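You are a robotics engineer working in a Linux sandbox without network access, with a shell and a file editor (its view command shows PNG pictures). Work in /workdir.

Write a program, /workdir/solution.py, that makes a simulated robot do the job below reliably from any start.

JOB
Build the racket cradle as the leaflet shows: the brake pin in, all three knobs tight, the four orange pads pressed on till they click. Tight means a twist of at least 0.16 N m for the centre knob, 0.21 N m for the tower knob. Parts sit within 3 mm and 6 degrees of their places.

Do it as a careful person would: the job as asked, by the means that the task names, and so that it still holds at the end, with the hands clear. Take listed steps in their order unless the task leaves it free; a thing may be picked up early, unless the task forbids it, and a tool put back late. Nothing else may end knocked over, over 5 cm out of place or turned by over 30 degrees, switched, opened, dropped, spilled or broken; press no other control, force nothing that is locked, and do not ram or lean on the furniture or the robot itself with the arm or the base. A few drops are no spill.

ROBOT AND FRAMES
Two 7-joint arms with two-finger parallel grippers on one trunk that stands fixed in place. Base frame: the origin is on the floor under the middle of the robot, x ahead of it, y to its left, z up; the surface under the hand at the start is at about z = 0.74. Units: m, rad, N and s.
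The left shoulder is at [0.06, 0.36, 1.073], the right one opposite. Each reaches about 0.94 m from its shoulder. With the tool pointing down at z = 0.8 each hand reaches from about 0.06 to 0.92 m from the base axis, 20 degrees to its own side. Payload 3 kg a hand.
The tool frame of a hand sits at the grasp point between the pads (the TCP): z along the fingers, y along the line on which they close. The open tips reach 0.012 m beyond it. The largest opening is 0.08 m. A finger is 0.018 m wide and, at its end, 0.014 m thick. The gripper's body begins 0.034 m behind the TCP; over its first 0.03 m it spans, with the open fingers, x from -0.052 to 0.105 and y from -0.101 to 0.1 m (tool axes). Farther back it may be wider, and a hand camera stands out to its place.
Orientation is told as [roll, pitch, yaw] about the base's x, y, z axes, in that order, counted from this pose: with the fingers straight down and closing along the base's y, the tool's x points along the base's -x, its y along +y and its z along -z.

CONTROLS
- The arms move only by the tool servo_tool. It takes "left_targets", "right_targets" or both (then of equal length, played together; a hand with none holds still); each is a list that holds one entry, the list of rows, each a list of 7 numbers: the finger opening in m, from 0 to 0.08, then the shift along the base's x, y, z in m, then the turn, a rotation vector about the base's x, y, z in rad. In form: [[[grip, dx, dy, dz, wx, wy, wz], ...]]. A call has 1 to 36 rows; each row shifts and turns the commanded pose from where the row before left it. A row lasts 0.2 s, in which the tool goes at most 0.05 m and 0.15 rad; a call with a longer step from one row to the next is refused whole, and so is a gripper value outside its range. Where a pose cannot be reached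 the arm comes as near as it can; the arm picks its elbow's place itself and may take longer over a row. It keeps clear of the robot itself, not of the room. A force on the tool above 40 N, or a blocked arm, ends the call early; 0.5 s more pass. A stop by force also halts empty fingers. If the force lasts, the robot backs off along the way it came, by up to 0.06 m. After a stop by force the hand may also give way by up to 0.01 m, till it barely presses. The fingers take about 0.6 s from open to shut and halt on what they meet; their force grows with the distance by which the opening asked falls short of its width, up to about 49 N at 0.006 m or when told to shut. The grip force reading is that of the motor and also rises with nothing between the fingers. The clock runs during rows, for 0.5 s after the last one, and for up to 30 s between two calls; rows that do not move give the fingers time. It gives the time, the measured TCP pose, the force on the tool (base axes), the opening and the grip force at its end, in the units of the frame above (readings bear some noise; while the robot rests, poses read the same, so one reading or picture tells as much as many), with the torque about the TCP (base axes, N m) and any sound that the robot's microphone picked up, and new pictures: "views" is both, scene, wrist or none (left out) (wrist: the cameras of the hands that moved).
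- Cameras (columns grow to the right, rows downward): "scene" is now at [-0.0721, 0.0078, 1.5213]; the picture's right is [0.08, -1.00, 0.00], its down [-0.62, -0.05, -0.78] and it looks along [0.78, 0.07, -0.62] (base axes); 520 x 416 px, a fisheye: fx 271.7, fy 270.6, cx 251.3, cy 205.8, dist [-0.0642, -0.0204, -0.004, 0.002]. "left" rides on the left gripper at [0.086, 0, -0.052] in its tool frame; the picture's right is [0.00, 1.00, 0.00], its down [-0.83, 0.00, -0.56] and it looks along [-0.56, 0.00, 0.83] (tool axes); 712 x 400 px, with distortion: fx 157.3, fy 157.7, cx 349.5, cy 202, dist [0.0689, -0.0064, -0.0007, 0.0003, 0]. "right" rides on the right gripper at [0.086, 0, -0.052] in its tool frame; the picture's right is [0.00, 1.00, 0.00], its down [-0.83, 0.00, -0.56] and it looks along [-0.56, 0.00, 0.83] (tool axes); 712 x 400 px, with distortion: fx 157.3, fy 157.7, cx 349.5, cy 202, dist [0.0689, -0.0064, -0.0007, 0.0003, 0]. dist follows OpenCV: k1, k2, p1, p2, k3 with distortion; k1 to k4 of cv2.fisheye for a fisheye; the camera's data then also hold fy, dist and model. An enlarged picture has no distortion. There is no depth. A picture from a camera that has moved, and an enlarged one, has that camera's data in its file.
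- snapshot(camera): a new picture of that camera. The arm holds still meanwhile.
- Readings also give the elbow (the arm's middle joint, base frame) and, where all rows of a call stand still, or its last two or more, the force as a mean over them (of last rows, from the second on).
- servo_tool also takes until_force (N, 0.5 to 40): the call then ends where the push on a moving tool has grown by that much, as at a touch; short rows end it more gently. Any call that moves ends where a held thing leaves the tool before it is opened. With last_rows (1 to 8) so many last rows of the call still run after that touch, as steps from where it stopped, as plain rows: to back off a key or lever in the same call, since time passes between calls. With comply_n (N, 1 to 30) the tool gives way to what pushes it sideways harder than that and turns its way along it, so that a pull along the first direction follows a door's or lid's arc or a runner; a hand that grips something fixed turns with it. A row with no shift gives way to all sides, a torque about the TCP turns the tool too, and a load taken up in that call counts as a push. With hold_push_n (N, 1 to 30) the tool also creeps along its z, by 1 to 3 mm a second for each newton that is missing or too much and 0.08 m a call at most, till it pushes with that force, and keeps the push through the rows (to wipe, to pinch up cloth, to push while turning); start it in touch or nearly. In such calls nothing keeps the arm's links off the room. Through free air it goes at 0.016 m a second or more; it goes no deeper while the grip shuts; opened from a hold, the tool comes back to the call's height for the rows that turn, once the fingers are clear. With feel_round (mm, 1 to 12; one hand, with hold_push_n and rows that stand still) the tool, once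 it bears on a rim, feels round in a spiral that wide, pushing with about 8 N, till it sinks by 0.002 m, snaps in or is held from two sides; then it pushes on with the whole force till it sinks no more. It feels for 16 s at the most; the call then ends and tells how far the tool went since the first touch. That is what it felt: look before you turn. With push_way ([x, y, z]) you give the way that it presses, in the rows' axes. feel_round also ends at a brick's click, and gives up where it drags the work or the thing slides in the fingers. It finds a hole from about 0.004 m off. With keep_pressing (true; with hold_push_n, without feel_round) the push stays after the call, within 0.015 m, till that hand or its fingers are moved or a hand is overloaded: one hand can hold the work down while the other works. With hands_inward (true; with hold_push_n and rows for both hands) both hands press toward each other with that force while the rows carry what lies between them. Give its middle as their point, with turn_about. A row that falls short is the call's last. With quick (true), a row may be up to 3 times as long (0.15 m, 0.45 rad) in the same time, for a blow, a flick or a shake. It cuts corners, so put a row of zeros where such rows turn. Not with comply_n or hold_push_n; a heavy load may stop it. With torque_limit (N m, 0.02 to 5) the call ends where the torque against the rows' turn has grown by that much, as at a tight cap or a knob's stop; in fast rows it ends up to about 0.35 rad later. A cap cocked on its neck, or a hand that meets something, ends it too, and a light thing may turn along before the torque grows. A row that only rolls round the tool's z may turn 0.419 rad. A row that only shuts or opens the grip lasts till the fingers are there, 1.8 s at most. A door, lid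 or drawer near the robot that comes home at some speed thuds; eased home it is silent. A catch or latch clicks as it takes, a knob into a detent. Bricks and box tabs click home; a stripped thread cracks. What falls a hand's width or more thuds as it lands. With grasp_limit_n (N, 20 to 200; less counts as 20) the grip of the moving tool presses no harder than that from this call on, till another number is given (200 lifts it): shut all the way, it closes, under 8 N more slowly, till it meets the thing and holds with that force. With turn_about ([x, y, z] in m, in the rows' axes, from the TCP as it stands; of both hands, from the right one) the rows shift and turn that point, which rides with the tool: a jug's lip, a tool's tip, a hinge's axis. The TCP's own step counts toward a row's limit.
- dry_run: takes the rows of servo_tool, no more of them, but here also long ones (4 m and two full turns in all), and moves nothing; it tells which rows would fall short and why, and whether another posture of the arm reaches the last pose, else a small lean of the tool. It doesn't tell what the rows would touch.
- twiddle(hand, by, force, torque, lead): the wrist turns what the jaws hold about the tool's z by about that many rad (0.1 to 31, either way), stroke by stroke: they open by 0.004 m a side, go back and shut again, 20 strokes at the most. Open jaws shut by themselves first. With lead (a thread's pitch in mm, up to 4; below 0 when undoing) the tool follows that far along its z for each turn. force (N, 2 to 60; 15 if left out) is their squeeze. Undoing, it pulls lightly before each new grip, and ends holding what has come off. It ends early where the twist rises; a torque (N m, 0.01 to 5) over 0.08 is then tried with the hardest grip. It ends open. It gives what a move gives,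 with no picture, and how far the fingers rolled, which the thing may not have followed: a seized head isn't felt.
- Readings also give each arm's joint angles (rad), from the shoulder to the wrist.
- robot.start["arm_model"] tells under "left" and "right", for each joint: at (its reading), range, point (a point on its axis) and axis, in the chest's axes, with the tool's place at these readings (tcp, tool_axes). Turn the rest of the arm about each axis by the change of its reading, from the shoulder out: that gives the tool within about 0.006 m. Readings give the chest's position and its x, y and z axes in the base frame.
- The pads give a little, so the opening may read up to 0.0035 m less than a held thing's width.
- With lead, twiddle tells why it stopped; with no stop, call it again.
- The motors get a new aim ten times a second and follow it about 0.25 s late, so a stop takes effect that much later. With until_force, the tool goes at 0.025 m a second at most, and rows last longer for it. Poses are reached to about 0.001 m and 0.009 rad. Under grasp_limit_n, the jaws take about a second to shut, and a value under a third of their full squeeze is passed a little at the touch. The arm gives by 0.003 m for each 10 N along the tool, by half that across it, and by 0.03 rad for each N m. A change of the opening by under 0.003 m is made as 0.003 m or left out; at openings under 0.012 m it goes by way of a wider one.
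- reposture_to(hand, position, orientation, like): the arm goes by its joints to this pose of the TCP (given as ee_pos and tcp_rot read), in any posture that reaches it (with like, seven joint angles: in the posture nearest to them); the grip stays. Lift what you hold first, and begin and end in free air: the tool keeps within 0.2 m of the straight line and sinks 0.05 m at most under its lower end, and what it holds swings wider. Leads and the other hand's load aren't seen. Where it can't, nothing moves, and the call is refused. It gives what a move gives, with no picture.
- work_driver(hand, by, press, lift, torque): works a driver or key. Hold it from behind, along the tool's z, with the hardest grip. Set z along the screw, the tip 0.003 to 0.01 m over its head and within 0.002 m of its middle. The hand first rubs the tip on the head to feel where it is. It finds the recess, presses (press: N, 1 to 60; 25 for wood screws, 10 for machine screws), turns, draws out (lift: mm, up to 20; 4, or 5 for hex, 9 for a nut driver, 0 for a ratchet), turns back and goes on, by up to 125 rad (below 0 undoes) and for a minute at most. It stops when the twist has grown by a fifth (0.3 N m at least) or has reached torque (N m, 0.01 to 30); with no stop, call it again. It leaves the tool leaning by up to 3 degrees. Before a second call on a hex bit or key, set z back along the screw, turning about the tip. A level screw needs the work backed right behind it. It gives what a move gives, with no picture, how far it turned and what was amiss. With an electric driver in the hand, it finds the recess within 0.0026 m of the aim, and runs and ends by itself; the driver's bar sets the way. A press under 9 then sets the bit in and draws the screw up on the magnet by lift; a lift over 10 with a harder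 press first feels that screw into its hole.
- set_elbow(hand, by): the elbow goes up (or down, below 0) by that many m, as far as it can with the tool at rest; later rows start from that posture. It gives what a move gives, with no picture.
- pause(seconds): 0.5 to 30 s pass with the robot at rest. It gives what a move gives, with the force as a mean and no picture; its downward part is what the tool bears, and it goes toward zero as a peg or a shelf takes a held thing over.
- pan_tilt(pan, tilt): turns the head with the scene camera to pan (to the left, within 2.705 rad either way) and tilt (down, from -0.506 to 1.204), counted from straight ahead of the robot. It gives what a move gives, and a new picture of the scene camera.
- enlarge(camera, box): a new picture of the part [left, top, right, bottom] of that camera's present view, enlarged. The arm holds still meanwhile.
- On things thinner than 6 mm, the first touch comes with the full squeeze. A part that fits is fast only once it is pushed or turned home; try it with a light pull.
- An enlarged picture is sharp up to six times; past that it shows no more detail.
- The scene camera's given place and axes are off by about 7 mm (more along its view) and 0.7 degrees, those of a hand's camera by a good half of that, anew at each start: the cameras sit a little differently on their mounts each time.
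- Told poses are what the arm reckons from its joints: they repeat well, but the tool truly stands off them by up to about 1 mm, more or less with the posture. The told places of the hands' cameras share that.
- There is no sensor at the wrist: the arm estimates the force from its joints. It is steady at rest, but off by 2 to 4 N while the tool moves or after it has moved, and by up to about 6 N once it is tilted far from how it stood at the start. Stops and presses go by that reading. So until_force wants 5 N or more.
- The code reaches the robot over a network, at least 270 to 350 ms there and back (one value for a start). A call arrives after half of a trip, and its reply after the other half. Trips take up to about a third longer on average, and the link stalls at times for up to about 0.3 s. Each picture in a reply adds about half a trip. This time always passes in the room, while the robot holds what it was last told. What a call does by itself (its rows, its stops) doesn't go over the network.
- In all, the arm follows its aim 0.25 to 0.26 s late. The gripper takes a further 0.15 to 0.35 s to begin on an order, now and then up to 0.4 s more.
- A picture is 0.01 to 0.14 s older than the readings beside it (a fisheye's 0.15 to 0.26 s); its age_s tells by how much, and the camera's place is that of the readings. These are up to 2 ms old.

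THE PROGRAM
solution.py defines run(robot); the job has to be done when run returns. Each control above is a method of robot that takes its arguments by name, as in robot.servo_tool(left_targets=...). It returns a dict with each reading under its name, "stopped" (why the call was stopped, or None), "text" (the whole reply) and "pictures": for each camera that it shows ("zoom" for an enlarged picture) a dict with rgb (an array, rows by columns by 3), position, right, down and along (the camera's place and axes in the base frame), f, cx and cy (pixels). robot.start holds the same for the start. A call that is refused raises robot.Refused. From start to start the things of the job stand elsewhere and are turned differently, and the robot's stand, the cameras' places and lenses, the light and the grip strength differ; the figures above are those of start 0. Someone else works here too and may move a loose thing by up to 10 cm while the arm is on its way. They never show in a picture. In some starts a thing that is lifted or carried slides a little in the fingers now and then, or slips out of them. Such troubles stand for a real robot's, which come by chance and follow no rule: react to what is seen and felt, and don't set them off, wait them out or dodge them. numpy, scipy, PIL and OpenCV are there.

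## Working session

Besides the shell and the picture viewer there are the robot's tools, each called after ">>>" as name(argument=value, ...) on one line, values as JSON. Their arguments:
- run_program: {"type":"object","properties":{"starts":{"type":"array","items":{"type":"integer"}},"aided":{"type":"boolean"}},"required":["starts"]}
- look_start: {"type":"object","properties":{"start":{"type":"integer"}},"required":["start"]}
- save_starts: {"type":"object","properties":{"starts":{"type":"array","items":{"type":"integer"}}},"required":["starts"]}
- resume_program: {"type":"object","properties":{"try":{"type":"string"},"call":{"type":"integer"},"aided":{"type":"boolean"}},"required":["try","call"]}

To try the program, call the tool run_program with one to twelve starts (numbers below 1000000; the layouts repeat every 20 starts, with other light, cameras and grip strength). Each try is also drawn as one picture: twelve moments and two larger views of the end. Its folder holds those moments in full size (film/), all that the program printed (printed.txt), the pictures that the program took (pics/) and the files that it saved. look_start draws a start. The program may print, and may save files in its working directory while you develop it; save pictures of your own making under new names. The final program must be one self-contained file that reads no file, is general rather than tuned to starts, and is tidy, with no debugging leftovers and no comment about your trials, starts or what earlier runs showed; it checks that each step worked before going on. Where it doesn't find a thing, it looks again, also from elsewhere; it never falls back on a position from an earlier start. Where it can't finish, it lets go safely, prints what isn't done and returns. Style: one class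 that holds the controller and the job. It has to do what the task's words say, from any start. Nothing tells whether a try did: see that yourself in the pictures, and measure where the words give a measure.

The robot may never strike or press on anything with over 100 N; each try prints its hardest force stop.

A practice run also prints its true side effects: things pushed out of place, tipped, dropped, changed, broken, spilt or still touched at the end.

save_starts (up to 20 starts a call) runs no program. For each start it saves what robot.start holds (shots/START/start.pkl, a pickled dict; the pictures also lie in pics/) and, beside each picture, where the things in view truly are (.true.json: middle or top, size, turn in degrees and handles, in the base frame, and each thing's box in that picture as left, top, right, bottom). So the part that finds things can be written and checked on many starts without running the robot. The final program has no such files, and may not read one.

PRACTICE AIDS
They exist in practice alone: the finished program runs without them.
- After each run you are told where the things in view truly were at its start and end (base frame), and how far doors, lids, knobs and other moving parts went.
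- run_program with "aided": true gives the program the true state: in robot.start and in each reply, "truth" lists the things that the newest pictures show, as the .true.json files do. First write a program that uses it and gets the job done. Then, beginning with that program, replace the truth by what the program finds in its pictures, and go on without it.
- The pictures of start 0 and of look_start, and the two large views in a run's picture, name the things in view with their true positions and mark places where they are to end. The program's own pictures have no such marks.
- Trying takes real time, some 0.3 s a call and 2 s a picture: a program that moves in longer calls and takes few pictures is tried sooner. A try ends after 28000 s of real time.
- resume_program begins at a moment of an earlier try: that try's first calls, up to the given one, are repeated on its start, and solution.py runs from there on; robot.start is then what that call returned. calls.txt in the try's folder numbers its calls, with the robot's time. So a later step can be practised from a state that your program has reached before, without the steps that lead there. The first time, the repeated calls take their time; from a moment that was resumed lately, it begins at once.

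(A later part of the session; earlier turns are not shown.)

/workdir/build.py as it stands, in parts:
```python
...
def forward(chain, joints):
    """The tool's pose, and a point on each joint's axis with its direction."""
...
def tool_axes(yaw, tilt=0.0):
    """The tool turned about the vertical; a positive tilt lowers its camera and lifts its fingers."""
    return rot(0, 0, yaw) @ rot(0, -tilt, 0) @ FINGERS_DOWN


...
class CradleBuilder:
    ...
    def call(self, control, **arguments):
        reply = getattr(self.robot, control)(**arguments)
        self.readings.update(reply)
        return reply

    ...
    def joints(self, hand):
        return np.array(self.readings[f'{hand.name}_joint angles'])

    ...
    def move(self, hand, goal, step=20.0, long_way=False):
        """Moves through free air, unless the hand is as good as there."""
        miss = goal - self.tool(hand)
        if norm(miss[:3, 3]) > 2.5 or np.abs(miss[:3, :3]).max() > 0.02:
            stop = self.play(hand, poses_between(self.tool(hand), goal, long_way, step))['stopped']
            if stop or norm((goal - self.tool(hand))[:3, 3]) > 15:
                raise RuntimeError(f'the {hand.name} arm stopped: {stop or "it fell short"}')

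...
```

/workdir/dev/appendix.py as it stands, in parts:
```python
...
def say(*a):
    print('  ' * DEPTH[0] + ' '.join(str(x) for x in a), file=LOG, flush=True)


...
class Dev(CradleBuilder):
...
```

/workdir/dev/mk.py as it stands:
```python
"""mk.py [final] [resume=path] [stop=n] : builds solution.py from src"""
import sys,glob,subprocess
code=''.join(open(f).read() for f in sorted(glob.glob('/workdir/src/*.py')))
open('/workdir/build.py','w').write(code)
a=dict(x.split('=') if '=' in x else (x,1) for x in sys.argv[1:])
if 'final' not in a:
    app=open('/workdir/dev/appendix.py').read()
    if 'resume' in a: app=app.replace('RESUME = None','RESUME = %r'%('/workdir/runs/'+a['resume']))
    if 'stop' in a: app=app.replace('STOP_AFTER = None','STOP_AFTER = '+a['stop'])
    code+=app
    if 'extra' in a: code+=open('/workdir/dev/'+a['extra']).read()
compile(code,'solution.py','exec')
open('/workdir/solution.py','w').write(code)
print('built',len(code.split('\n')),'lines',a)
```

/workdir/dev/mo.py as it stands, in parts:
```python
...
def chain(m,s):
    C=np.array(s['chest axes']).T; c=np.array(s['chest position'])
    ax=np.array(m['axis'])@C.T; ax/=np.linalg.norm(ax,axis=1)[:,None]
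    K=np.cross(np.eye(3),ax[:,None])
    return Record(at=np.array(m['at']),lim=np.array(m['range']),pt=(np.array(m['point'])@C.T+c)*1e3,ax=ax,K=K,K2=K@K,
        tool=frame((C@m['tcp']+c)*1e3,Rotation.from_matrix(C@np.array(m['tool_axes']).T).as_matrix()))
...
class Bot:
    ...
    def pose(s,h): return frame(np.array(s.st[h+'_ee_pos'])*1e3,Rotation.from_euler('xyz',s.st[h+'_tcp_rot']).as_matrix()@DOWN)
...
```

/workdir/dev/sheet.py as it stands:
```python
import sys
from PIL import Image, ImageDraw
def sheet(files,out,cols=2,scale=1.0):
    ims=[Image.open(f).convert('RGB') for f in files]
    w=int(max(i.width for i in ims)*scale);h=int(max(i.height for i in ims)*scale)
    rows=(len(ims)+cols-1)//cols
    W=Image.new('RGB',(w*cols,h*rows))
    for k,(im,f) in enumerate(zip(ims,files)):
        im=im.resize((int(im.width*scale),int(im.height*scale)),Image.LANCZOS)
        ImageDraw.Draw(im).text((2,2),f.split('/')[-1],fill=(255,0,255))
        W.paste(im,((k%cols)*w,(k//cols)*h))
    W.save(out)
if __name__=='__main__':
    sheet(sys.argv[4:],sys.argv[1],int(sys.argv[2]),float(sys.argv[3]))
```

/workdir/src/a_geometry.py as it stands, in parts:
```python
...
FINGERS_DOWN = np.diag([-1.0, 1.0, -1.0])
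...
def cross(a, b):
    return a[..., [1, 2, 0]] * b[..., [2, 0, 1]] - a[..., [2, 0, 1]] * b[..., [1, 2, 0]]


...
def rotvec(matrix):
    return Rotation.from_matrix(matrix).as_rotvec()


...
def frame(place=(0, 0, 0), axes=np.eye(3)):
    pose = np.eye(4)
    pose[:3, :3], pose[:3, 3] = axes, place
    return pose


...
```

>>> run_program(starts=[0,1], aided=true)

```text
start 0: the program ran to its end; ended at 39 s after 21 calls; force stops 0; side effects: none; picture: runs/012_start0/film.png
truly, at the start (base frame, m): cradle base middle [0.436, 0.152, 0.78], turned 160.0 degrees; thrust ring middle [0.53, -0.251, 0.752], turned -79.0 degrees; turntable bar middle [0.664, 0.099, 0.79], turned -96.0 degrees; brake pin middle [0.364, -0.248, 0.757], turned -17.0 degrees; tower block middle [0.382, -0.336, 0.773], turned 118.0 degrees; shoulder arm middle [0.57, 0.423, 0.776], turned 2.0 degrees; head support middle [0.353, 0.478, 0.775], turned 69.0 degrees; tower block middle [0.468, -0.322, 0.773], turned 57.0 degrees; shoulder arm middle [0.455, 0.419, 0.776], turned 2.0 degrees; head support middle [0.36, 0.365, 0.775], turned -88.0 degrees; centre knob middle [0.602, -0.19, 0.757], turned 90.0 degrees; tower knob middle [0.455, -0.205, 0.757], turned 90.0 degrees; shoulder pad middle [0.482, -0.12, 0.752], turned -9.0 degrees; shoulder pad middle [0.531, -0.182, 0.761], turned -109.0 degrees; tower knob middle [0.357, -0.187, 0.757], turned 65.0 degrees; shoulder pad middle [0.538, -0.33, 0.761], turned 127.0 degrees
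truly, at the end (base frame, m): cradle base middle [0.436, 0.152, 0.78], turned 160.0 degrees; thrust ring middle [0.53, -0.251, 0.752], turned -79.0 degrees; turntable bar middle [0.664, 0.099, 0.79], turned -96.0 degrees; brake pin middle [0.364, -0.248, 0.757], turned -17.0 degrees; tower block middle [0.382, -0.336, 0.773], turned 118.0 degrees; shoulder arm middle [0.57, 0.423, 0.776], turned 2.0 degrees; head support middle [0.353, 0.478, 0.775], turned 69.0 degrees; tower block middle [0.468, -0.322, 0.773], turned 57.0 degrees; shoulder arm middle [0.455, 0.419, 0.776], turned 2.0 degrees; head support middle [0.36, 0.365, 0.775], turned -88.0 degrees; centre knob middle [0.602, -0.19, 0.757], turned 90.0 degrees; tower knob middle [0.455, -0.205, 0.757], turned 90.0 degrees; shoulder pad middle [0.482, -0.12, 0.752], turned -9.0 degrees; shoulder pad middle [0.531, -0.182, 0.761], turned -109.0 degrees; tower knob middle [0.357, -0.187, 0.757], turned 65.0 degrees; shoulder pad middle [0.538, -0.33, 0.761], turned 127.0 degrees
Stopped: the left arm stopped: stopped in row 14 (left hand): the arm was blocked (forearm on something outside); the commanded pose is now the measured one. Not done: ring, bar, pin, centre knob, block, block, arm, arm, support, support, tower knob, tower knob, pad, pad, pad, pad.
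ld
    self.park(self.busy)
    ~~~~~~~~~^^^^^^^^^^^
  File "solution.py", line 1873, in wrapped
    r = f(self, *a, **k)
  File "solution.py", line 1147, in park
    self.travel(hand, hand.home)
    ~~~~~~~~~~~^^^^^^^^^^^^^^^^^
  File "solution.py", line 1127, in travel
    self.move(hand, stop, 25 if stop is goal or hand.held else 48, way)
    ~~~~~~~~~^^^^^^^^^^^^^^^^^^^^^^^^^^^^^^^^^^^^^^^^^^^^^^^^^^^^^^^^^^
  File "solution.py", line 1054, in move
    raise RuntimeError(f'the {hand.name} arm stopped: {stop or "it fell short"}')
RuntimeError: the left arm stopped: stopped in row 1 (left hand): the arm was blocked (forearm on something outside); the commanded pose is now the measured one

calls 21 clock 39 cpu 7 MB 195

start 1: the program ran to its end; ended at 181 s after 93 calls; force stops 0; side effects: pressed on stand lamp with the arm or base; picture: runs/012_start1/film.png
truly, at the start (base frame, m): cradle base middle [0.577, 0.127, 0.78], turned 130.0 degrees; thrust ring middle [0.752, -0.205, 0.752], turned 90.0 degrees; turntable bar middle [0.775, 0.134, 0.79], turned -103.0 degrees; brake pin middle [0.537, -0.184, 0.757], turned -10.0 degrees; tower block middle [0.68, -0.149, 0.773], turned -90.0 degrees; shoulder arm middle [0.754, 0.459, 0.776], turned -1.0 degrees; head support middle [0.543, 0.518, 0.775], turned -91.0 degrees; tower block middle [0.596, -0.308, 0.773], turned -159.0 degrees; shoulder arm middle [0.639, 0.462, 0.776], turned -1.0 degrees; head support middle [0.541, 0.413, 0.775], turned -91.0 degrees; centre knob middle [0.691, -0.286, 0.757], turned 3.0 degrees; tower knob middle [0.521, -0.248, 0.757], turned -101.0 degrees; shoulder pad middle [0.528, -0.111, 0.761], turned -97.0 degrees; shoulder pad middle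 [0.622, -0.201, 0.761], turned -138.0 degrees; tower knob middle [0.759, -0.309, 0.757], turned 178.0 degrees; shoulder pad middle [0.529, -0.302, 0.761], turned 27.0 degrees
truly, at the end (base frame, m): cradle base middle [0.577, 0.127, 0.78], turned 130.0 degrees; thrust ring middle [0.577, 0.126, 0.784], turned -160.0 degrees; turntable bar middle [0.577, 0.128, 0.839], turned -50.0 degrees; brake pin middle [0.54, -0.184, 0.757], turned -10.0 degrees; tower block middle [0.68, -0.149, 0.773], turned -90.0 degrees; shoulder arm middle [0.754, 0.459, 0.776], turned -1.0 degrees; head support middle [0.543, 0.518, 0.775], turned -91.0 degrees; tower block middle [0.596, -0.308, 0.773], turned -159.0 degrees; shoulder arm middle [0.639, 0.462, 0.776], turned -1.0 degrees; head support middle [0.541, 0.413, 0.775], turned -91.0 degrees; centre knob middle [0.691, -0.286, 0.757], turned 3.0 degrees; tower knob middle [0.521, -0.248, 0.757], turned -101.0 degrees; shoulder pad middle [0.528, -0.111, 0.761], turned -97.0 degrees; shoulder pad middle [0.622, -0.201, 0.761], turned -138.0 degrees; tower knob middle [0.759, -0.309, 0.757], turned 178.0 degrees; shoulder pad middle [0.529, -0.302, 0.761], turned 27.0 degrees
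bar: the bar is not where it was; trying again
pin: the left arm stopped: stopped in row 9 (left hand): the arm was blocked (forearm on something outside); the commanded pose is now the measured one; trying again
pin: the left arm stopped: stopped in row 2 (left hand): the arm was blocked (forearm on something outside); the commanded pose is now the measured one; trying again
pin: the left arm stopped: stopped in row 2 (left hand): the arm was blocked (forearm on something outside); the commanded pose is now the measured one; trying again
pin: the left arm stopped: stopped in row 2 (left hand): the arm was blocked (forearm on something outside); the commanded pose is now the measured one; trying again
pin: the left arm stopped: stopped in row 2 (left hand): the arm was blocked (forearm on something outside); the commanded pose is now the measured one; trying again
pin: the left arm stopped: stopped in row 2 (left hand): the arm was blocked (forearm on something outside); the commanded pose is now the measured one; trying again
pin: the left arm stopped: stopped in row 2 (left hand): the arm was blocked (forearm on something outside); the commanded pose is now the measured one; trying again
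pin: the left arm stopped: stopped in row 2 (left hand): the arm was blocked (forearm on something outside); the commanded pose is now the measured one; trying again
Stopped: the pin could not be put on. Not done: pin, centre knob, block, block, arm, arm, support, support, tower knob, tower knob, pad, pad, pad, pad.
ld
    self.park(self.busy)
    ~~~~~~~~~^^^^^^^^^^^
  File "solution.py", line 1873, in wrapped
    r = f(self, *a, **k)
  File "solution.py", line 1147, in park
    self.travel(hand, hand.home)
    ~~~~~~~~~~~^^^^^^^^^^^^^^^^^
  File "solution.py", line 1127, in travel
    self.move(hand, stop, 25 if stop is goal or hand.held else 48, way)
    ~~~~~~~~~^^^^^^^^^^^^^^^^^^^^^^^^^^^^^^^^^^^^^^^^^^^^^^^^^^^^^^^^^^
  File "solution.py", line 1054, in move
    raise RuntimeError(f'the {hand.name} arm stopped: {stop or "it fell short"}')
RuntimeError: the left arm stopped: stopped in row 2 (left hand): the arm was blocked (forearm on something outside); the commanded pose is now the measured one

calls 93 clock 180 cpu 16 MB 193
```

```bash
cd /workdir && cut -c1-200 runs/012_start0/log.txt | sed -n 14,34p; echo; cut -c1-220 runs/012_start1/log.txt | sed -n '/STEP 1/,/recover/p' | tail -90; ls runs/012_start0/film runs/012_start1/film; python dev/sheet.py /tmp/a.png 2 1.3 $(ls runs/012_start0/film/*.png | tail -2) $(ls runs/012_start1/film/*.png | tail -2)
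```

```text
#7 picture 2 survey/survey
> calibrate left left tray(474.8 417.9 740.0 | yaw 1.6 lean 0.0) s0.62
  #8 t13 servo_t l 6  (490.6 417.8 1083.8 | yaw 0.1 slant 0.4) w80.1 F[1, 0, 0] Tz-0.12  
  #9 picture 3 survey/survey/calibrate
  > notice rec [arm, support]
  < notice  cpu 2.5
  #10 t20 servo_t l 12  (414.8 419.8 900.7 | yaw -97.6 slant 0.1) w80.1 F[1, 0, 2] Tz0.00  
  #11 picture 4 survey/survey/calibrate
  #12 t24 servo_t l 12  (450.2 373.8 899.2 | yaw 0.3 slant 0.3) w80.1 F[1, 2, 1] Tz0.02  
  #13 picture 5 survey/survey/calibrate
  #14 t26 servo_t l 3  (560.1 465.1 900.2 | yaw -0.2 slant 0.2) w80.1 F[0, 0, 0] Tz0.03  
  #15 picture 6 survey/survey/calibrate
  #16 t30 servo_t l 12  (474.5 419.8 899.8 | yaw 97.3 slant 0.5) w80.1 F[1, 0, 1] Tz-0.02  
  #17 picture 7 survey/survey/calibrate
  #18 t32 servo_t l 2  (405.0 419.2 900.2 | yaw 108.7 slant 0.4) w80.1 F[1, 0, 0] Tz0.03  
  #19 picture 8 survey/survey/calibrate
  > notice rec [arm, support]
< calibrate  cpu 3.9
> calibrate right right tray(486.8 -255.3 740.0 | yaw -0.7 lean 0.0) s0.72
  > park left
    #20 t37 servo_t l 14  (334.3 429.9 1109.9 | yaw 5.2 slant 0.4) w80.1 F[1, 1, 1] Tz0.05 stopped in row 14 (left hand): the arm was blocked (forearm on something outside); the commanded pose is now 

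  === STEP 1 bar resume at call 55 cpu 11
  > fetch bar base(576.9 126.9 740.0 | yaw 129.7 lean 0.0) s0.66 (0.0 0.0 49.0 | yaw 0.0 lean 0.0)
    > search bar
    > plan bar(780.2 141.9 740.0 | yaw 77.7 lean 0.0) s0.72 arr(2, 4, 4) 1
    < plan plan[left c1.38 take(780.2 141.9 753.2 | yaw -102.3 slant 0.0) w45 o59 early0.8 seat(576.9 126.9 789.0 | yaw 129.7 lean 0.0)] 
    > inspect left bar(780.2 141.9 740.0 | yaw 77.7 lean 0.0) s0.72
      > park right
        #56 t102 servo_t r 16  (329.1 -519.5 1120.2 | yaw -0.1 slant 0.5) w60.1 F[2, 1, 0] Tz-0.23  
      #57 t106 servo_t l 12  (812.6 169.6 1023.8 | yaw -30.2 slant 0.2) w80.0 F[0, -2, 2] Tz0.02  
      #58 picture 21 fetch/inspect
      > notice rec [bar]
      < notice  cpu 1.2
      #59 t111 servo_t l 13  (798.3 162.4 1001.0 | yaw 75.2 slant 17.0) w80.0 F[-1, -2, 1] Tz0.15  
      #60 picture 22 fetch/inspect
      > notice rec [bar]
      ! RuntimeError the bar is not where it was
    ! RuntimeError the bar is not where it was
  > recover
runs/012_start0/film:
00_0s.png
01_6s.png
02_6s.png
03_13s.png
04_20s.png
05_20s.png
06_26s.png
07_26s.png
08_32s.png
09_37s.png
10_37s.png
11_39s.png

runs/012_start1/film:
00_0s.png
01_15s.png
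02_33s.png
03_47s.png
04_58s.png
05_71s.png
06_93s.png
07_111s.png
08_124s.png
09_140s.png
10_171s.png
11_181s.png
```

View /tmp/a.png

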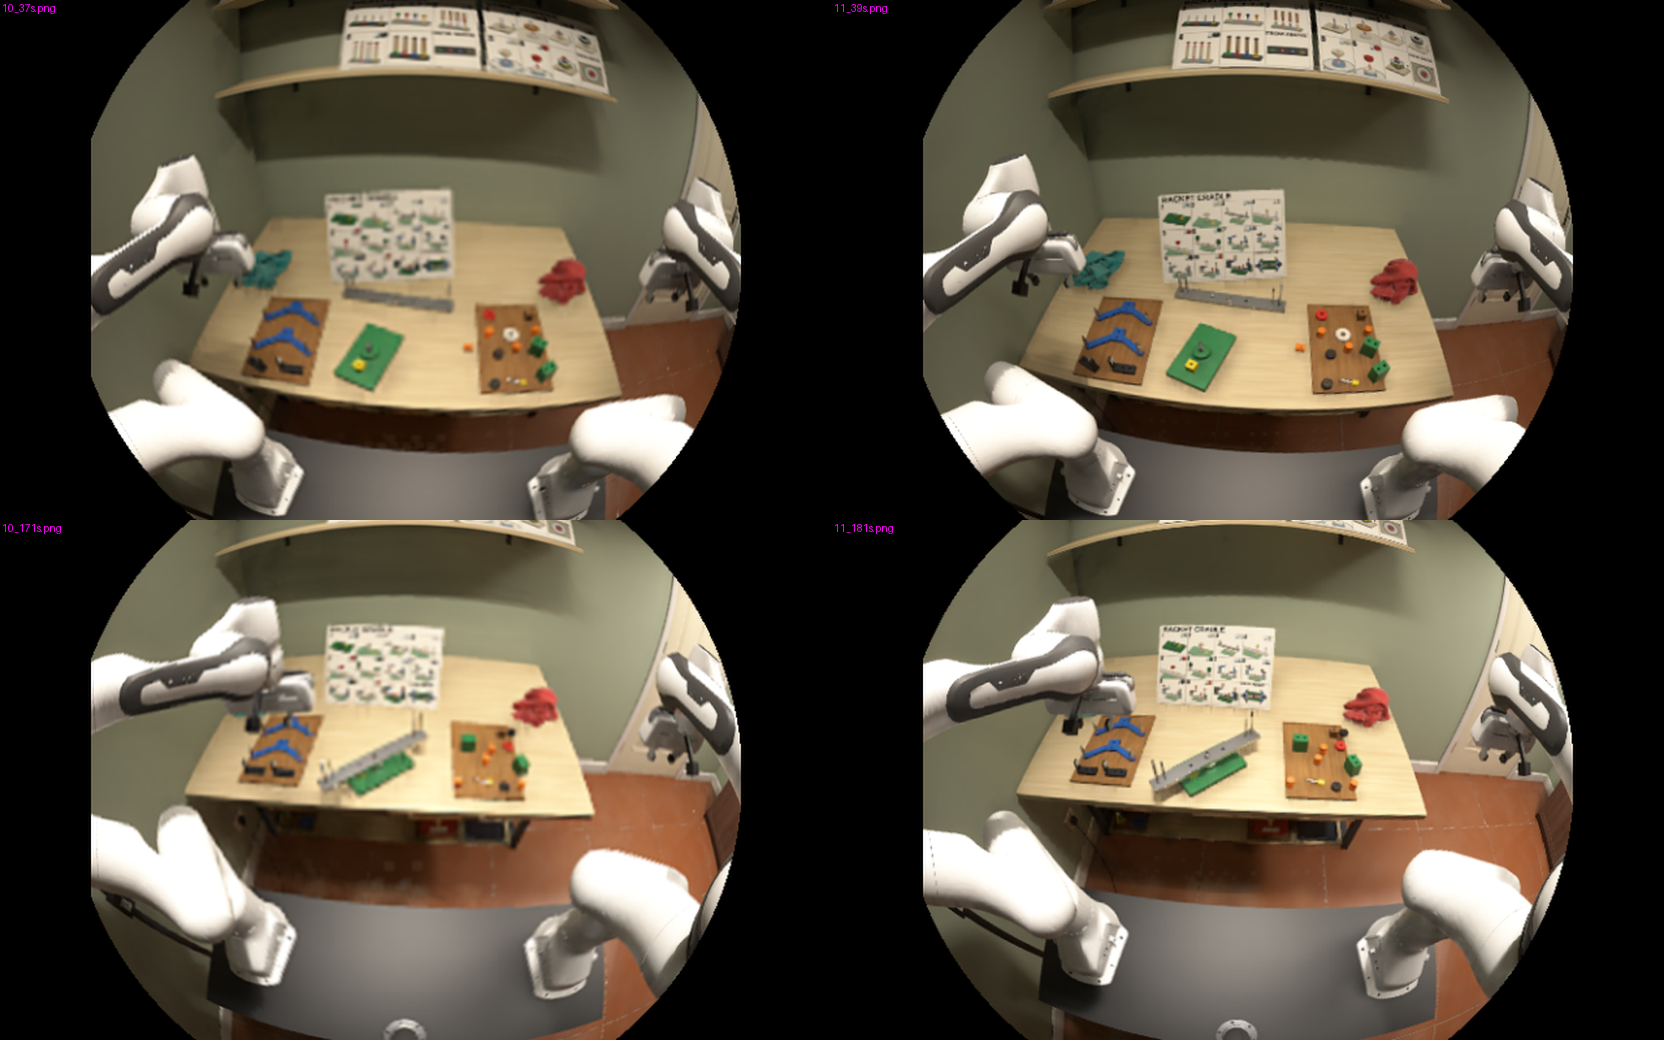

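```bash
cd /workdir && cut -c1-220 runs/012_start1/log.txt | sed -n '/STEP 1/,/#88/p' | tail -n +18 | head -90
```

```text
  > recover
  > fetch bar base(576.9 126.9 740.0 | yaw 129.7 lean 0.0) s0.66 (0.0 0.0 49.0 | yaw 0.0 lean 0.0)
    > search bar
    > plan bar(776.3 134.7 739.9 | yaw 77.3 lean 0.1) s0.79 arr(2, 4, 4) 1
    < plan plan[left c0.84 take(776.3 134.7 753.2 | yaw -102.7 slant 0.1) w45 o59 early0.7 seat(576.9 126.9 789.0 | yaw 129.7 lean 0.0)] 
    > inspect left bar(776.3 134.7 739.9 | yaw 77.3 lean 0.1) s0.79
      #61 t114 servo_t l 2  (750.5 211.2 999.3 | yaw 75.1 slant 17.0) w80.0 F[0, -1, 2] Tz0.11  
      #62 picture 23 fetch/inspect
      > notice rec [bar]
      #63 t117 servo_t l 2  (821.1 190.7 1000.5 | yaw 90.0 slant 17.5) w80.0 F[1, -2, 1] Tz0.06  
      #64 picture 24 fetch/inspect
    < inspect  bar(776.6 134.7 739.9 | yaw 77.2 lean 0.1) s0.81 cpu 1.4
    > plan bar(776.6 134.7 739.9 | yaw 77.2 lean 0.1) s0.81 arr(2, 4, 4) 1
    < plan plan[left c0.85 take(776.6 134.7 753.3 | yaw -102.8 slant 0.1) w45 o59 early0.7 seat(576.9 126.9 789.0 | yaw 129.7 lean 0.0)] 
    > take bar(776.6 134.7 739.9 | yaw 77.2 lean 0.1) s0.81 plan[left c0.85 take(776.6 134.7 753.3 | yaw -102.8 slant 0.1) w45 o59 early0.7 seat(576.9 126.9 789.0 | yaw 129.7 lean 0.0)]
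      #65 t123 servo_t l 24  (775.7 135.1 833.2 | yaw -102.8 slant 0.2) w58.9 F[1, -2, 2] Tz0.12  
      #66 t124 servo_t l 1  (776.6 134.7 808.6 | yaw -102.9 slant 0.4) w58.9 F[0, -1, 2] Tz0.11  
      #67 picture 25 fetch/take
      #68 t128 servo_t l 10 {'until_force': 7.0} (775.8 134.0 763.3 | yaw -102.9 slant 0.1) w58.9 F[0, -2, 1] Tz0.00  
      #69 t130 servo_t l 5 {'until_force': 7.0} (775.0 135.3 753.6 | yaw -102.4 slant 0.5) w58.9 F[0, -2, 1] Tz0.11  
      #70 t132 servo_t l 1  (775.0 135.5 753.5 | yaw -102.5 slant 0.5) w45.0 F[1, 0, 1] Tz0.01  
    < take  bar(775.5 134.9 739.9 | yaw 77.2 lean 0.1) s0.81 
    #71 t133 servo_t l 2  (774.7 135.9 767.7 | yaw -102.5 slant 0.5) w45.0 F[-1, -1, -5] Tz0.05  
  < fetch plan[left c0.85 take(776.6 134.7 753.3 | yaw -102.8 slant 0.1) w45 o59 early0.7 seat(576.9 126.9 789.0 | yaw 129.7 lean 0.0)] cpu 1.5
  > insert left base(576.9 126.9 740.0 | yaw 129.7 lean 0.0) s0.66 (0.0 0.0 49.0 | yaw 0.0 lean 0.0)
    > aim_at left base(576.9 126.9 740.0 | yaw 129.7 lean 0.0) s0.66 [576.9, 126.9, 819.0] (576.6 127.3 857.6 | yaw -50.3 slant 0.4)
      #72 t135 servo_t l 3  (774.8 136.2 839.7 | yaw -102.5 slant 0.5) w45.0 F[0, 0, -5] Tz0.00  
      #73 t138 servo_t l 12  (526.9 45.8 919.3 | yaw -50.5 slant 0.2) w45.0 F[1, -2, -6] Tz0.10  
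      #74 picture 26 insert/aim_at
      > track rec base(576.9 126.9 740.0 | yaw 129.7 lean 0.0) s0.66 2
      < track True base(578.5 128.3 740.0 | yaw 129.8 lean 0.0) s0.66 
    #75 t140 servo_t l 5  (578.1 129.0 854.6 | yaw -50.0 slant 0.6) w45.0 F[0, -1, -6] Tz0.04  
    > measure_grasp left
      #76 picture 27 insert/measure_grasp
    < measure_grasp  (579.5 128.7 841.3 | yaw 129.7 lean 0.7) in tool [-1.25  0.88 13.26] [   0.7   -0.7 -179.7] 
    #77 t142 servo_t l 2  (577.6 127.6 846.4 | yaw -50.0 slant 0.7) w45.0 F[0, -1, -5] Tz0.01  
    #78 t144 servo_t l 4 {'until_force': 7.0} (577.4 129.1 836.6 | yaw -50.0 slant 0.7) w45.0 F[-1, -2, -4] Tz-0.01  
    #79 t148 servo_t l 17 {'until_force': 7.0} (576.5 129.0 802.8 | yaw -50.0 slant 1.0) w45.0 F[1, -2, -3] Tz0.04  
    > let_go left 20
      #80 t149 servo_t l 1  (576.7 129.0 803.0 | yaw -50.0 slant 1.0) w58.9 F[0, -2, 1] Tz0.03  
      #81 t150 servo_t l 2  (576.8 129.4 823.7 | yaw -49.9 slant 0.9) w58.9 F[0, -2, 0] Tz0.01  
    < let_go bar(577.8 128.7 789.5 | yaw 129.7 lean 0.5) s0.81 
  < insert bar(577.8 128.7 789.5 | yaw 129.7 lean 0.5) s0.81 
  > secure left bar(577.8 128.7 789.5 | yaw 129.7 lean 0.5) s0.81 (0.0 0.0 49.0 | yaw 0.0 lean 0.0) (0.0 0.0 49.0 | yaw 0.0 lean 0.0)
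    > height_over left bar(577.8 128.7 789.5 | yaw 129.7 lean 0.5) s0.81 (578.5 128.3 789.0 | yaw 129.8 lean 0.0)
      #82 t152 servo_t l 1  (576.8 129.4 860.2 | yaw -50.0 slant 1.0) w58.9 F[-1, -1, 0] Tz0.17  
      #83 t155 servo_t l 12  (640.6 102.8 918.3 | yaw 45.5 slant 0.3) w58.9 F[-1, -2, 1] Tz0.05  
      #84 picture 28 secure/height_over
      > track rec base(578.5 128.3 740.0 | yaw 129.8 lean 0.0) s0.66 2
      < track True base(578.5 127.5 740.0 | yaw 129.8 lean 0.0) s0.66 
    < height_over -0.15 bar(578.4 128.3 788.8 | yaw 129.9 lean 0.1) s0.81 
  < secure True 
< mount bar(578.4 128.3 788.8 | yaw 129.9 lean 0.1) s0.81 cpu 4.6
> mount pin base(578.5 127.5 740.0 | yaw 129.8 lean 0.0) s0.66 [55, 0, 22] 0
  === STEP 2 pin resume at call 84 cpu 16
  > fetch pin base(578.5 127.5 740.0 | yaw 129.8 lean 0.0) s0.66 (55.0 0.0 22.0 | yaw 0.0 lean 0.0)
    > search pin
    > plan pin(542.1 -155.4 757.0 | yaw -10.6 lean 90.0) s0.61 arr(24, 4, 4) 15
    < plan plan[right c3.80 take(533.3 -202.6 761.9 | yaw -100.6 slant 40.1) w18 o32 early4.7 seat(543.2 169.7 762.0 | yaw 159.8 lean 0.0)] 
    > inspect right pin(542.1 -155.4 757.0 | yaw -10.6 lean 90.0) s0.61
      > park left
        #85 t160 servo_t l 11  (436.6 314.8 1052.0 | yaw 13.8 slant 0.3) w58.9 F[0, -1, 0] Tz0.12 stopped in row 9 (left hand): the arm was blocked (forearm on something outside); the commanded pose is now the measured o
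        ! RuntimeError the left arm stopped: stopped in row 9 (left hand): the arm was blocked (forearm on something outside); the commanded pose is now the measured one
      ! RuntimeError the left arm stopped: stopped in row 9 (left hand): the arm was blocked (forearm on something outside); the commanded pose is now the measured one
    ! RuntimeError the left arm stopped: stopped in row 9 (left hand): the arm was blocked (forearm on something outside); the commanded pose is now the measured one
  > recover
  > fetch pin base(578.5 127.5 740.0 | yaw 129.8 lean 0.0) s0.66 (55.0 0.0 22.0 | yaw 0.0 lean 0.0)
    > search pin
    > plan pin(542.1 -155.4 757.0 | yaw -10.6 lean 90.0) s0.61 arr(24, 4, 4) 15
    < plan plan[right c3.80 take(533.3 -202.6 761.9 | yaw -100.6 slant 40.1) w18 o32 early4.7 seat(543.2 169.7 762.0 | yaw 159.8 lean 0.0)] 
    > inspect right pin(542.1 -155.4 757.0 | yaw -10.6 lean 90.0) s0.61
      > park left
        #86 t163 servo_t l 4  (437.3 315.7 1056.6 | yaw 12.3 slant 0.5) w58.9 F[0, 1, 2] Tz-0.07 stopped in row 2 (left hand): the arm was blocked (forearm on something outside); the commanded pose is now the measured on
        ! RuntimeError the left arm stopped: stopped in row 2 (left hand): the arm was blocked (forearm on something outside); the commanded pose is now the measured one
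      ! RuntimeError the left arm stopped: stopped in row 2 (left hand): the arm was blocked (forearm on something outside); the commanded pose is now the measured one
    ! RuntimeError the left arm stopped: stopped in row 2 (left hand): the arm was blocked (forearm on something outside); the commanded pose is now the measured one
  > recover
  > fetch pin base(578.5 127.5 740.0 | yaw 129.8 lean 0.0) s0.66 (55.0 0.0 22.0 | yaw 0.0 lean 0.0)
    > search pin
    > plan pin(542.1 -155.4 757.0 | yaw -10.6 lean 90.0) s0.61 arr(24, 4, 4) 15
    < plan plan[right c3.80 take(533.3 -202.6 761.9 | yaw -100.6 slant 40.1) w18 o32 early4.7 seat(543.2 169.7 762.0 | yaw 159.8 lean 0.0)] 
    > inspect right pin(542.1 -155.4 757.0 | yaw -10.6 lean 90.0) s0.61
      > park left
        #87 t166 servo_t l 4  (437.5 315.7 1060.5 | yaw 10.6 slant 0.9) w58.9 F[0, -1, 0] Tz0.02 stopped in row 2 (left hand): the arm was blocked (forearm on something outside); the commanded pose is now the measured on
        ! RuntimeError the left arm stopped: stopped in row 2 (left hand): the arm was blocked (forearm on something outside); the commanded pose is now the measured one
      ! RuntimeError the left arm stopped: stopped in row 2 (left hand): the arm was blocked (forearm on something outside); the commanded pose is now the measured one
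    ! RuntimeError the left arm stopped: stopped in row 2 (left hand): the arm was blocked (forearm on something outside); the commanded pose is now the measured one
  > recover
  > fetch pin base(578.5 127.5 740.0 | yaw 129.8 lean 0.0) s0.66 (55.0 0.0 22.0 | yaw 0.0 lean 0.0)
    > search pin
```

```bash
cd /workdir && cat > dev/x1.py <<'EOF'


def canon(chain, pose, q=None):
    d = pose[:3, 3] - chain.points[1]
    q = np.array([np.arctan2(d[1], d[0]), 0.2, 0, 2.0, 0, 1.0, 0.0])
    yaw = np.arctan2(-pose[0, 1], pose[1, 1])
    q[6] = (q[0] - yaw + np.pi) % (2 * np.pi) - np.pi
    for _ in range(30):
        tool, points, axes = forward(chain, q)
        miss = np.r_[(pose[:3, 3] - tool[:3, 3]) / 1000, rotvec(pose[:3, :3] @ tool[:3, :3].T)]
        J = np.hstack([cross(axes, tool[:3, 3] - points) / 1000, axes]); J[2] = 0
        step = J @ np.linalg.solve(J.T @ J + 1e-4 * np.eye(6), miss)
        q = q + step / max(1, np.abs(step).max() / 0.4)
    return q


def run(robot):
    d = Dev(robot)
    h = d.left
    def rep(pose, tag):
        q = canon(h.chain, pose); t = d.readings['clock']; q0 = d.joints(h)
        try:
            r = d.call('reposture_to', hand='left', position=(pose[:3, 3] / 1000).tolist(), like=q.tolist(), orientation=Rotation.from_matrix(pose[:3, :3] @ FINGERS_DOWN).as_euler('xyz').tolist())
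            say(r['text'][:300].replace('\n', ' | ') if tag == 'a' else '')
        except robot.Refused as e:
            pass
        say(tag, 'dt %.1f' % (d.readings['clock'] - t), 'maxdq %.2f' % np.abs(q - q0).max(), 'like', q.round(2), 'got', d.joints(h).round(2), d.readings['left_elbow'], 'err', (d.tool(h) - pose)[:3, 3].round(1))
    for pan, tilt in ((1.5, 0.2), (2.5, 0.2), (-1.5, 0.2), (-2.5, 0.2), (0, 0.67)):
        d.robot.pan_tilt(pan=pan, tilt=tilt)
    rep(frame((500, 350, 1000), tool_axes(1.0)), 'a')
    rep(frame((600, 100, 950), tool_axes(-1.0)), 'b')
    rep(frame((450, 150, 870), tool_axes(1.5, 0.6)), 'c')
    rep(frame((450, 150, 840), tool_axes(1.5, 0.0)), 'd')
    d.move(h, frame((450, 150, 950), tool_axes(1.5)))
    d.move(h, frame((650, 300, 950), tool_axes(-1.5)))
    say(d.joints(h), d.readings['left_elbow'])
    rep(d.tool(h), 'inplace')
    d.move(h, frame((420, 200, 950), tool_axes(1.0)))
    say(d.joints(h), d.readings['left_elbow'])
    d.call('set_elbow', hand='left', by=0.3)
    say(d.joints(h), d.readings['left_elbow'])
    rep(d.tool(h), 'inplace')
    rep(frame((330, 430, 1120), tool_axes(0)), 'home')
    rep(frame((700, 0, 900), tool_axes(2.0)), 'far')
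    rep(frame((700, 0, 900), tool_axes(-2.5)), 'spin')
    rep(frame((500, 350, 1000), tool_axes(0.0)), 'back')
    say(h.chain.limits)
EOF
python dev/mk.py extra=x1.py
```

```text
built 1951 lines {'extra': 'x1.py'}
```

>>> run_program(starts=[1])

```text
start 1: the program ran to its end; ended at 62 s after 19 calls; force stops 1, the hardest at 40 N; side effects: none; picture: runs/013_start1/film.png
truly, at the start (base frame, m): cradle base middle [0.577, 0.127, 0.78], turned 130.0 degrees; thrust ring middle [0.752, -0.205, 0.752], turned 90.0 degrees; turntable bar middle [0.775, 0.134, 0.79], turned -103.0 degrees; brake pin middle [0.537, -0.184, 0.757], turned -10.0 degrees; tower block middle [0.68, -0.149, 0.773], turned -90.0 degrees; shoulder arm middle [0.754, 0.459, 0.776], turned -1.0 degrees; head support middle [0.543, 0.518, 0.775], turned -91.0 degrees; tower block middle [0.596, -0.308, 0.773], turned -159.0 degrees; shoulder arm middle [0.639, 0.462, 0.776], turned -1.0 degrees; head support middle [0.541, 0.413, 0.775], turned -91.0 degrees; centre knob middle [0.691, -0.286, 0.757], turned 3.0 degrees; tower knob middle [0.521, -0.248, 0.757], turned -101.0 degrees; shoulder pad middle [0.528, -0.111, 0.761], turned -97.0 degrees; shoulder pad middle [0.622, -0.201, 0.761], turned -138.0 degrees; tower knob middle [0.759, -0.309, 0.757], turned 178.0 degrees; shoulder pad middle [0.529, -0.302, 0.761], turned 27.0 degrees
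truly, at the end (base frame, m): cradle base middle [0.577, 0.127, 0.78], turned 130.0 degrees; thrust ring middle [0.752, -0.205, 0.752], turned 90.0 degrees; turntable bar middle [0.775, 0.134, 0.79], turned -103.0 degrees; brake pin middle [0.537, -0.184, 0.757], turned -10.0 degrees; tower block middle [0.68, -0.149, 0.773], turned -90.0 degrees; shoulder arm middle [0.754, 0.459, 0.776], turned -1.0 degrees; head support middle [0.543, 0.518, 0.775], turned -91.0 degrees; tower block middle [0.596, -0.308, 0.773], turned -159.0 degrees; shoulder arm middle [0.639, 0.462, 0.776], turned -1.0 degrees; head support middle [0.541, 0.413, 0.775], turned -91.0 degrees; centre knob middle [0.691, -0.286, 0.757], turned 3.0 degrees; tower knob middle [0.521, -0.248, 0.757], turned -101.0 degrees; shoulder pad middle [0.528, -0.111, 0.761], turned -97.0 degrees; shoulder pad middle [0.622, -0.201, 0.761], turned -138.0 degrees; tower knob middle [0.759, -0.309, 0.757], turned 178.0 degrees; shoulder pad middle [0.529, -0.302, 0.761], turned 27.0 degrees
```

```bash
cd /workdir && cut -c1-520 runs/013_start1/log.txt | sed 's/{.position.*\]}//'; python dev/sheet.py /tmp/a.png 2 1.3 $(ls runs/013_start1/pics/*scene.png | head -4)
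```

```text
#1 t16 repostu l 0  (499.8 350.4 1000.4 | yaw 57.5 slant 0.3) w80.0 F[2, 1, 2] Tz-0.04  
clock: 16.3 | left_ee_pos: [0.4998, 0.3504, 1.0004] | left_tcp_rot: [-0.005, 0.0, 1.003] | left_force: [1.6, 0.7, 1.5] | left_torque: [0.1, 0.0, -0.04] | left_gripper_width: 0.08 | left_grip_force: 0.1 | left_joint angles: [-0.026, -0.229, 0.047, 2.524, 0.019, 0.841, 1.011] | left_elbow: [0.0679, 0.3562, 1.399] | rig
a dt 16.3 maxdq 0.90 like [ 0.02 -0.23  0.    2.52  0.    0.85  1.02] got [-0.03 -0.23  0.05  2.52  0.02  0.84  1.01] [0.0679, 0.3562, 1.399] err [-0.2  0.4  0.4]
#2 t20 repostu l 0  (599.2 99.5 949.3 | yaw -57.5 slant 0.2) w80.0 F[-1, -1, 0] Tz0.11  

b dt 3.2 maxdq 1.56 like [ 0.45  0.29  0.    2.01  0.    0.84 -0.55] got [ 0.45  0.29 -0.    2.01  0.    0.84 -0.56] [0.2129, 0.2859, 1.3521] err [-0.8 -0.5 -0.7]
#3 t24 repostu l 0  (449.8 149.9 870.0 | yaw 85.8 slant 34.3) w80.0 F[1, 0, 2] Tz-0.08  

c dt 4.0 maxdq 3.14 like [ 0.66  0.23  0.    2.34 -0.59  1.02  2.58] got [ 2.08  1.16 -1.38  2.33  0.73  1.09  1.62] [-0.0131, 0.061, 1.1829] err [-0.2 -0.1  0. ]
#4 t26 repostu l 0  (430.3 183.7 791.8 | yaw 90.2 slant 27.7) w80.0 F[1, -1, 0] Tz0.03 stopped (left hand): the force on the tool passed its limit at 40 N (the readings are from after the stop); the commanded pose is now the measured one 

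d dt 2.2 maxdq 1.58 like [0.49 0.16 0.   2.59 0.   0.39 1.99] got [ 1.57  0.75 -1.01  2.31  0.61  1.02  1.56] [0.13, 0.1121, 1.2741] err [-19.7  33.7 -48.2]
#5 t28 servo_t l 9  (450.3 150.1 950.7 | yaw 86.0 slant 0.2) w80.0 F[1, -1, 1] Tz0.03  
#6 t33 servo_t l 21  (649.6 299.5 950.4 | yaw -86.1 slant 0.2) w80.0 F[0, 0, 1] Tz0.16  
[ 2.142 -0.686 -1.911  1.986 -0.763  1.037 -0.909] [0.2452, 0.504, 1.2999]
#7 t38 repostu l 0  (649.6 299.6 950.3 | yaw -86.1 slant 0.4) w80.0 F[1, -1, 2] Tz0.22  

inplace dt 4.4 maxdq 2.04 like [ 0.1   0.27  0.    2.04  0.    0.83 -1.4 ] got [ 0.1   0.27  0.    2.04  0.    0.82 -1.4 ] [0.224, 0.343, 1.3549] err [ 0.   0.1 -0.1]
#8 t42 servo_t l 18  (419.3 201.1 950.4 | yaw 57.7 slant 0.3) w80.0 F[-1, -1, 1] Tz0.14  
[ 0.246 -0.274  0.18   2.717  0.077  0.691  1.368] [0.049, 0.3479, 1.3987]
#9 t43 set_elb l 0 {'by': 0.3} (419.1 200.6 950.6 | yaw 57.4 slant 0.2) w80.0 F[0, 0, 0] Tz0.17  
[ 0.248 -0.274  0.18   2.717  0.077  0.693  1.363] [0.049, 0.3479, 1.3987]
#10 t45 repostu l 0  (419.0 200.1 950.5 | yaw 57.4 slant 0.2) w80.0 F[0, -1, 2] Tz0.11  

inplace dt 1.4 maxdq 0.18 like [ 0.42 -0.27  0.    2.72  0.    0.69  1.42] got [ 0.44 -0.27 -0.02  2.72 -0.01  0.69  1.43] [0.056, 0.3638, 1.3998] err [-0.1 -0.5 -0.1]
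#11 t48 repostu l 0  (329.7 430.1 1120.0 | yaw 0.2 slant 0.2) w80.0 F[0, -2, 0] Tz0.05  

home dt 3.4 maxdq 1.68 like [-0.25 -0.92  0.    2.71  0.    1.35 -0.25] got [-0.24 -0.92 -0.01  2.71 -0.01  1.35 -0.24] [-0.1359, 0.312, 1.3299] err [-0.3  0.1  0. ]
#12 t54 repostu l 0  (700.2 0.2 900.3 | yaw 114.6 slant 0.3) w80.0 F[1, -1, 1] Tz0.01  

far dt 5.6 maxdq 3.53 like [ 0.51  0.76  0.    1.38  0.    1.   -3.77] got [ 0.27  0.79  0.33  1.37 -0.28  1.03 -3.63] [0.3229, 0.259, 1.239] err [0.2 0.2 0.3]
#13 t58 repostu l 0  (700.0 -0.1 899.1 | yaw -143.0 slant 0.1) w80.0 F[0, 0, 2] Tz0.02  

spin dt 3.9 maxdq 7.92 like [0.51 0.76 0.   1.38 0.   1.   4.3 ] got [-0.25  1.36  1.4   1.29 -1.32  1.47 -1.48] [0.3822, 0.3578, 1.1261] err [ 0.  -0.1 -0.9]
#14 t62 repostu l 0  (500.0 350.1 1000.0 | yaw 0.2 slant 0.4) w80.0 F[0, -2, 2] Tz0.19  

back dt 4.0 maxdq 1.58 like [ 0.02 -0.23  0.    2.52  0.    0.85  0.02] got [ 0.01 -0.23  0.01  2.52  0.    0.84  0.02] [0.0689, 0.359, 1.399] err [0.  0.1 0. ]
[[-2.86234  2.86234]
 [-1.72788  1.72788]
 [-2.86234  2.86234]
 [ 0.10472  3.03687]
 [-2.86234  2.86234]
 [-0.57596  3.12414]
 [-3.64774  2.07694]]
```

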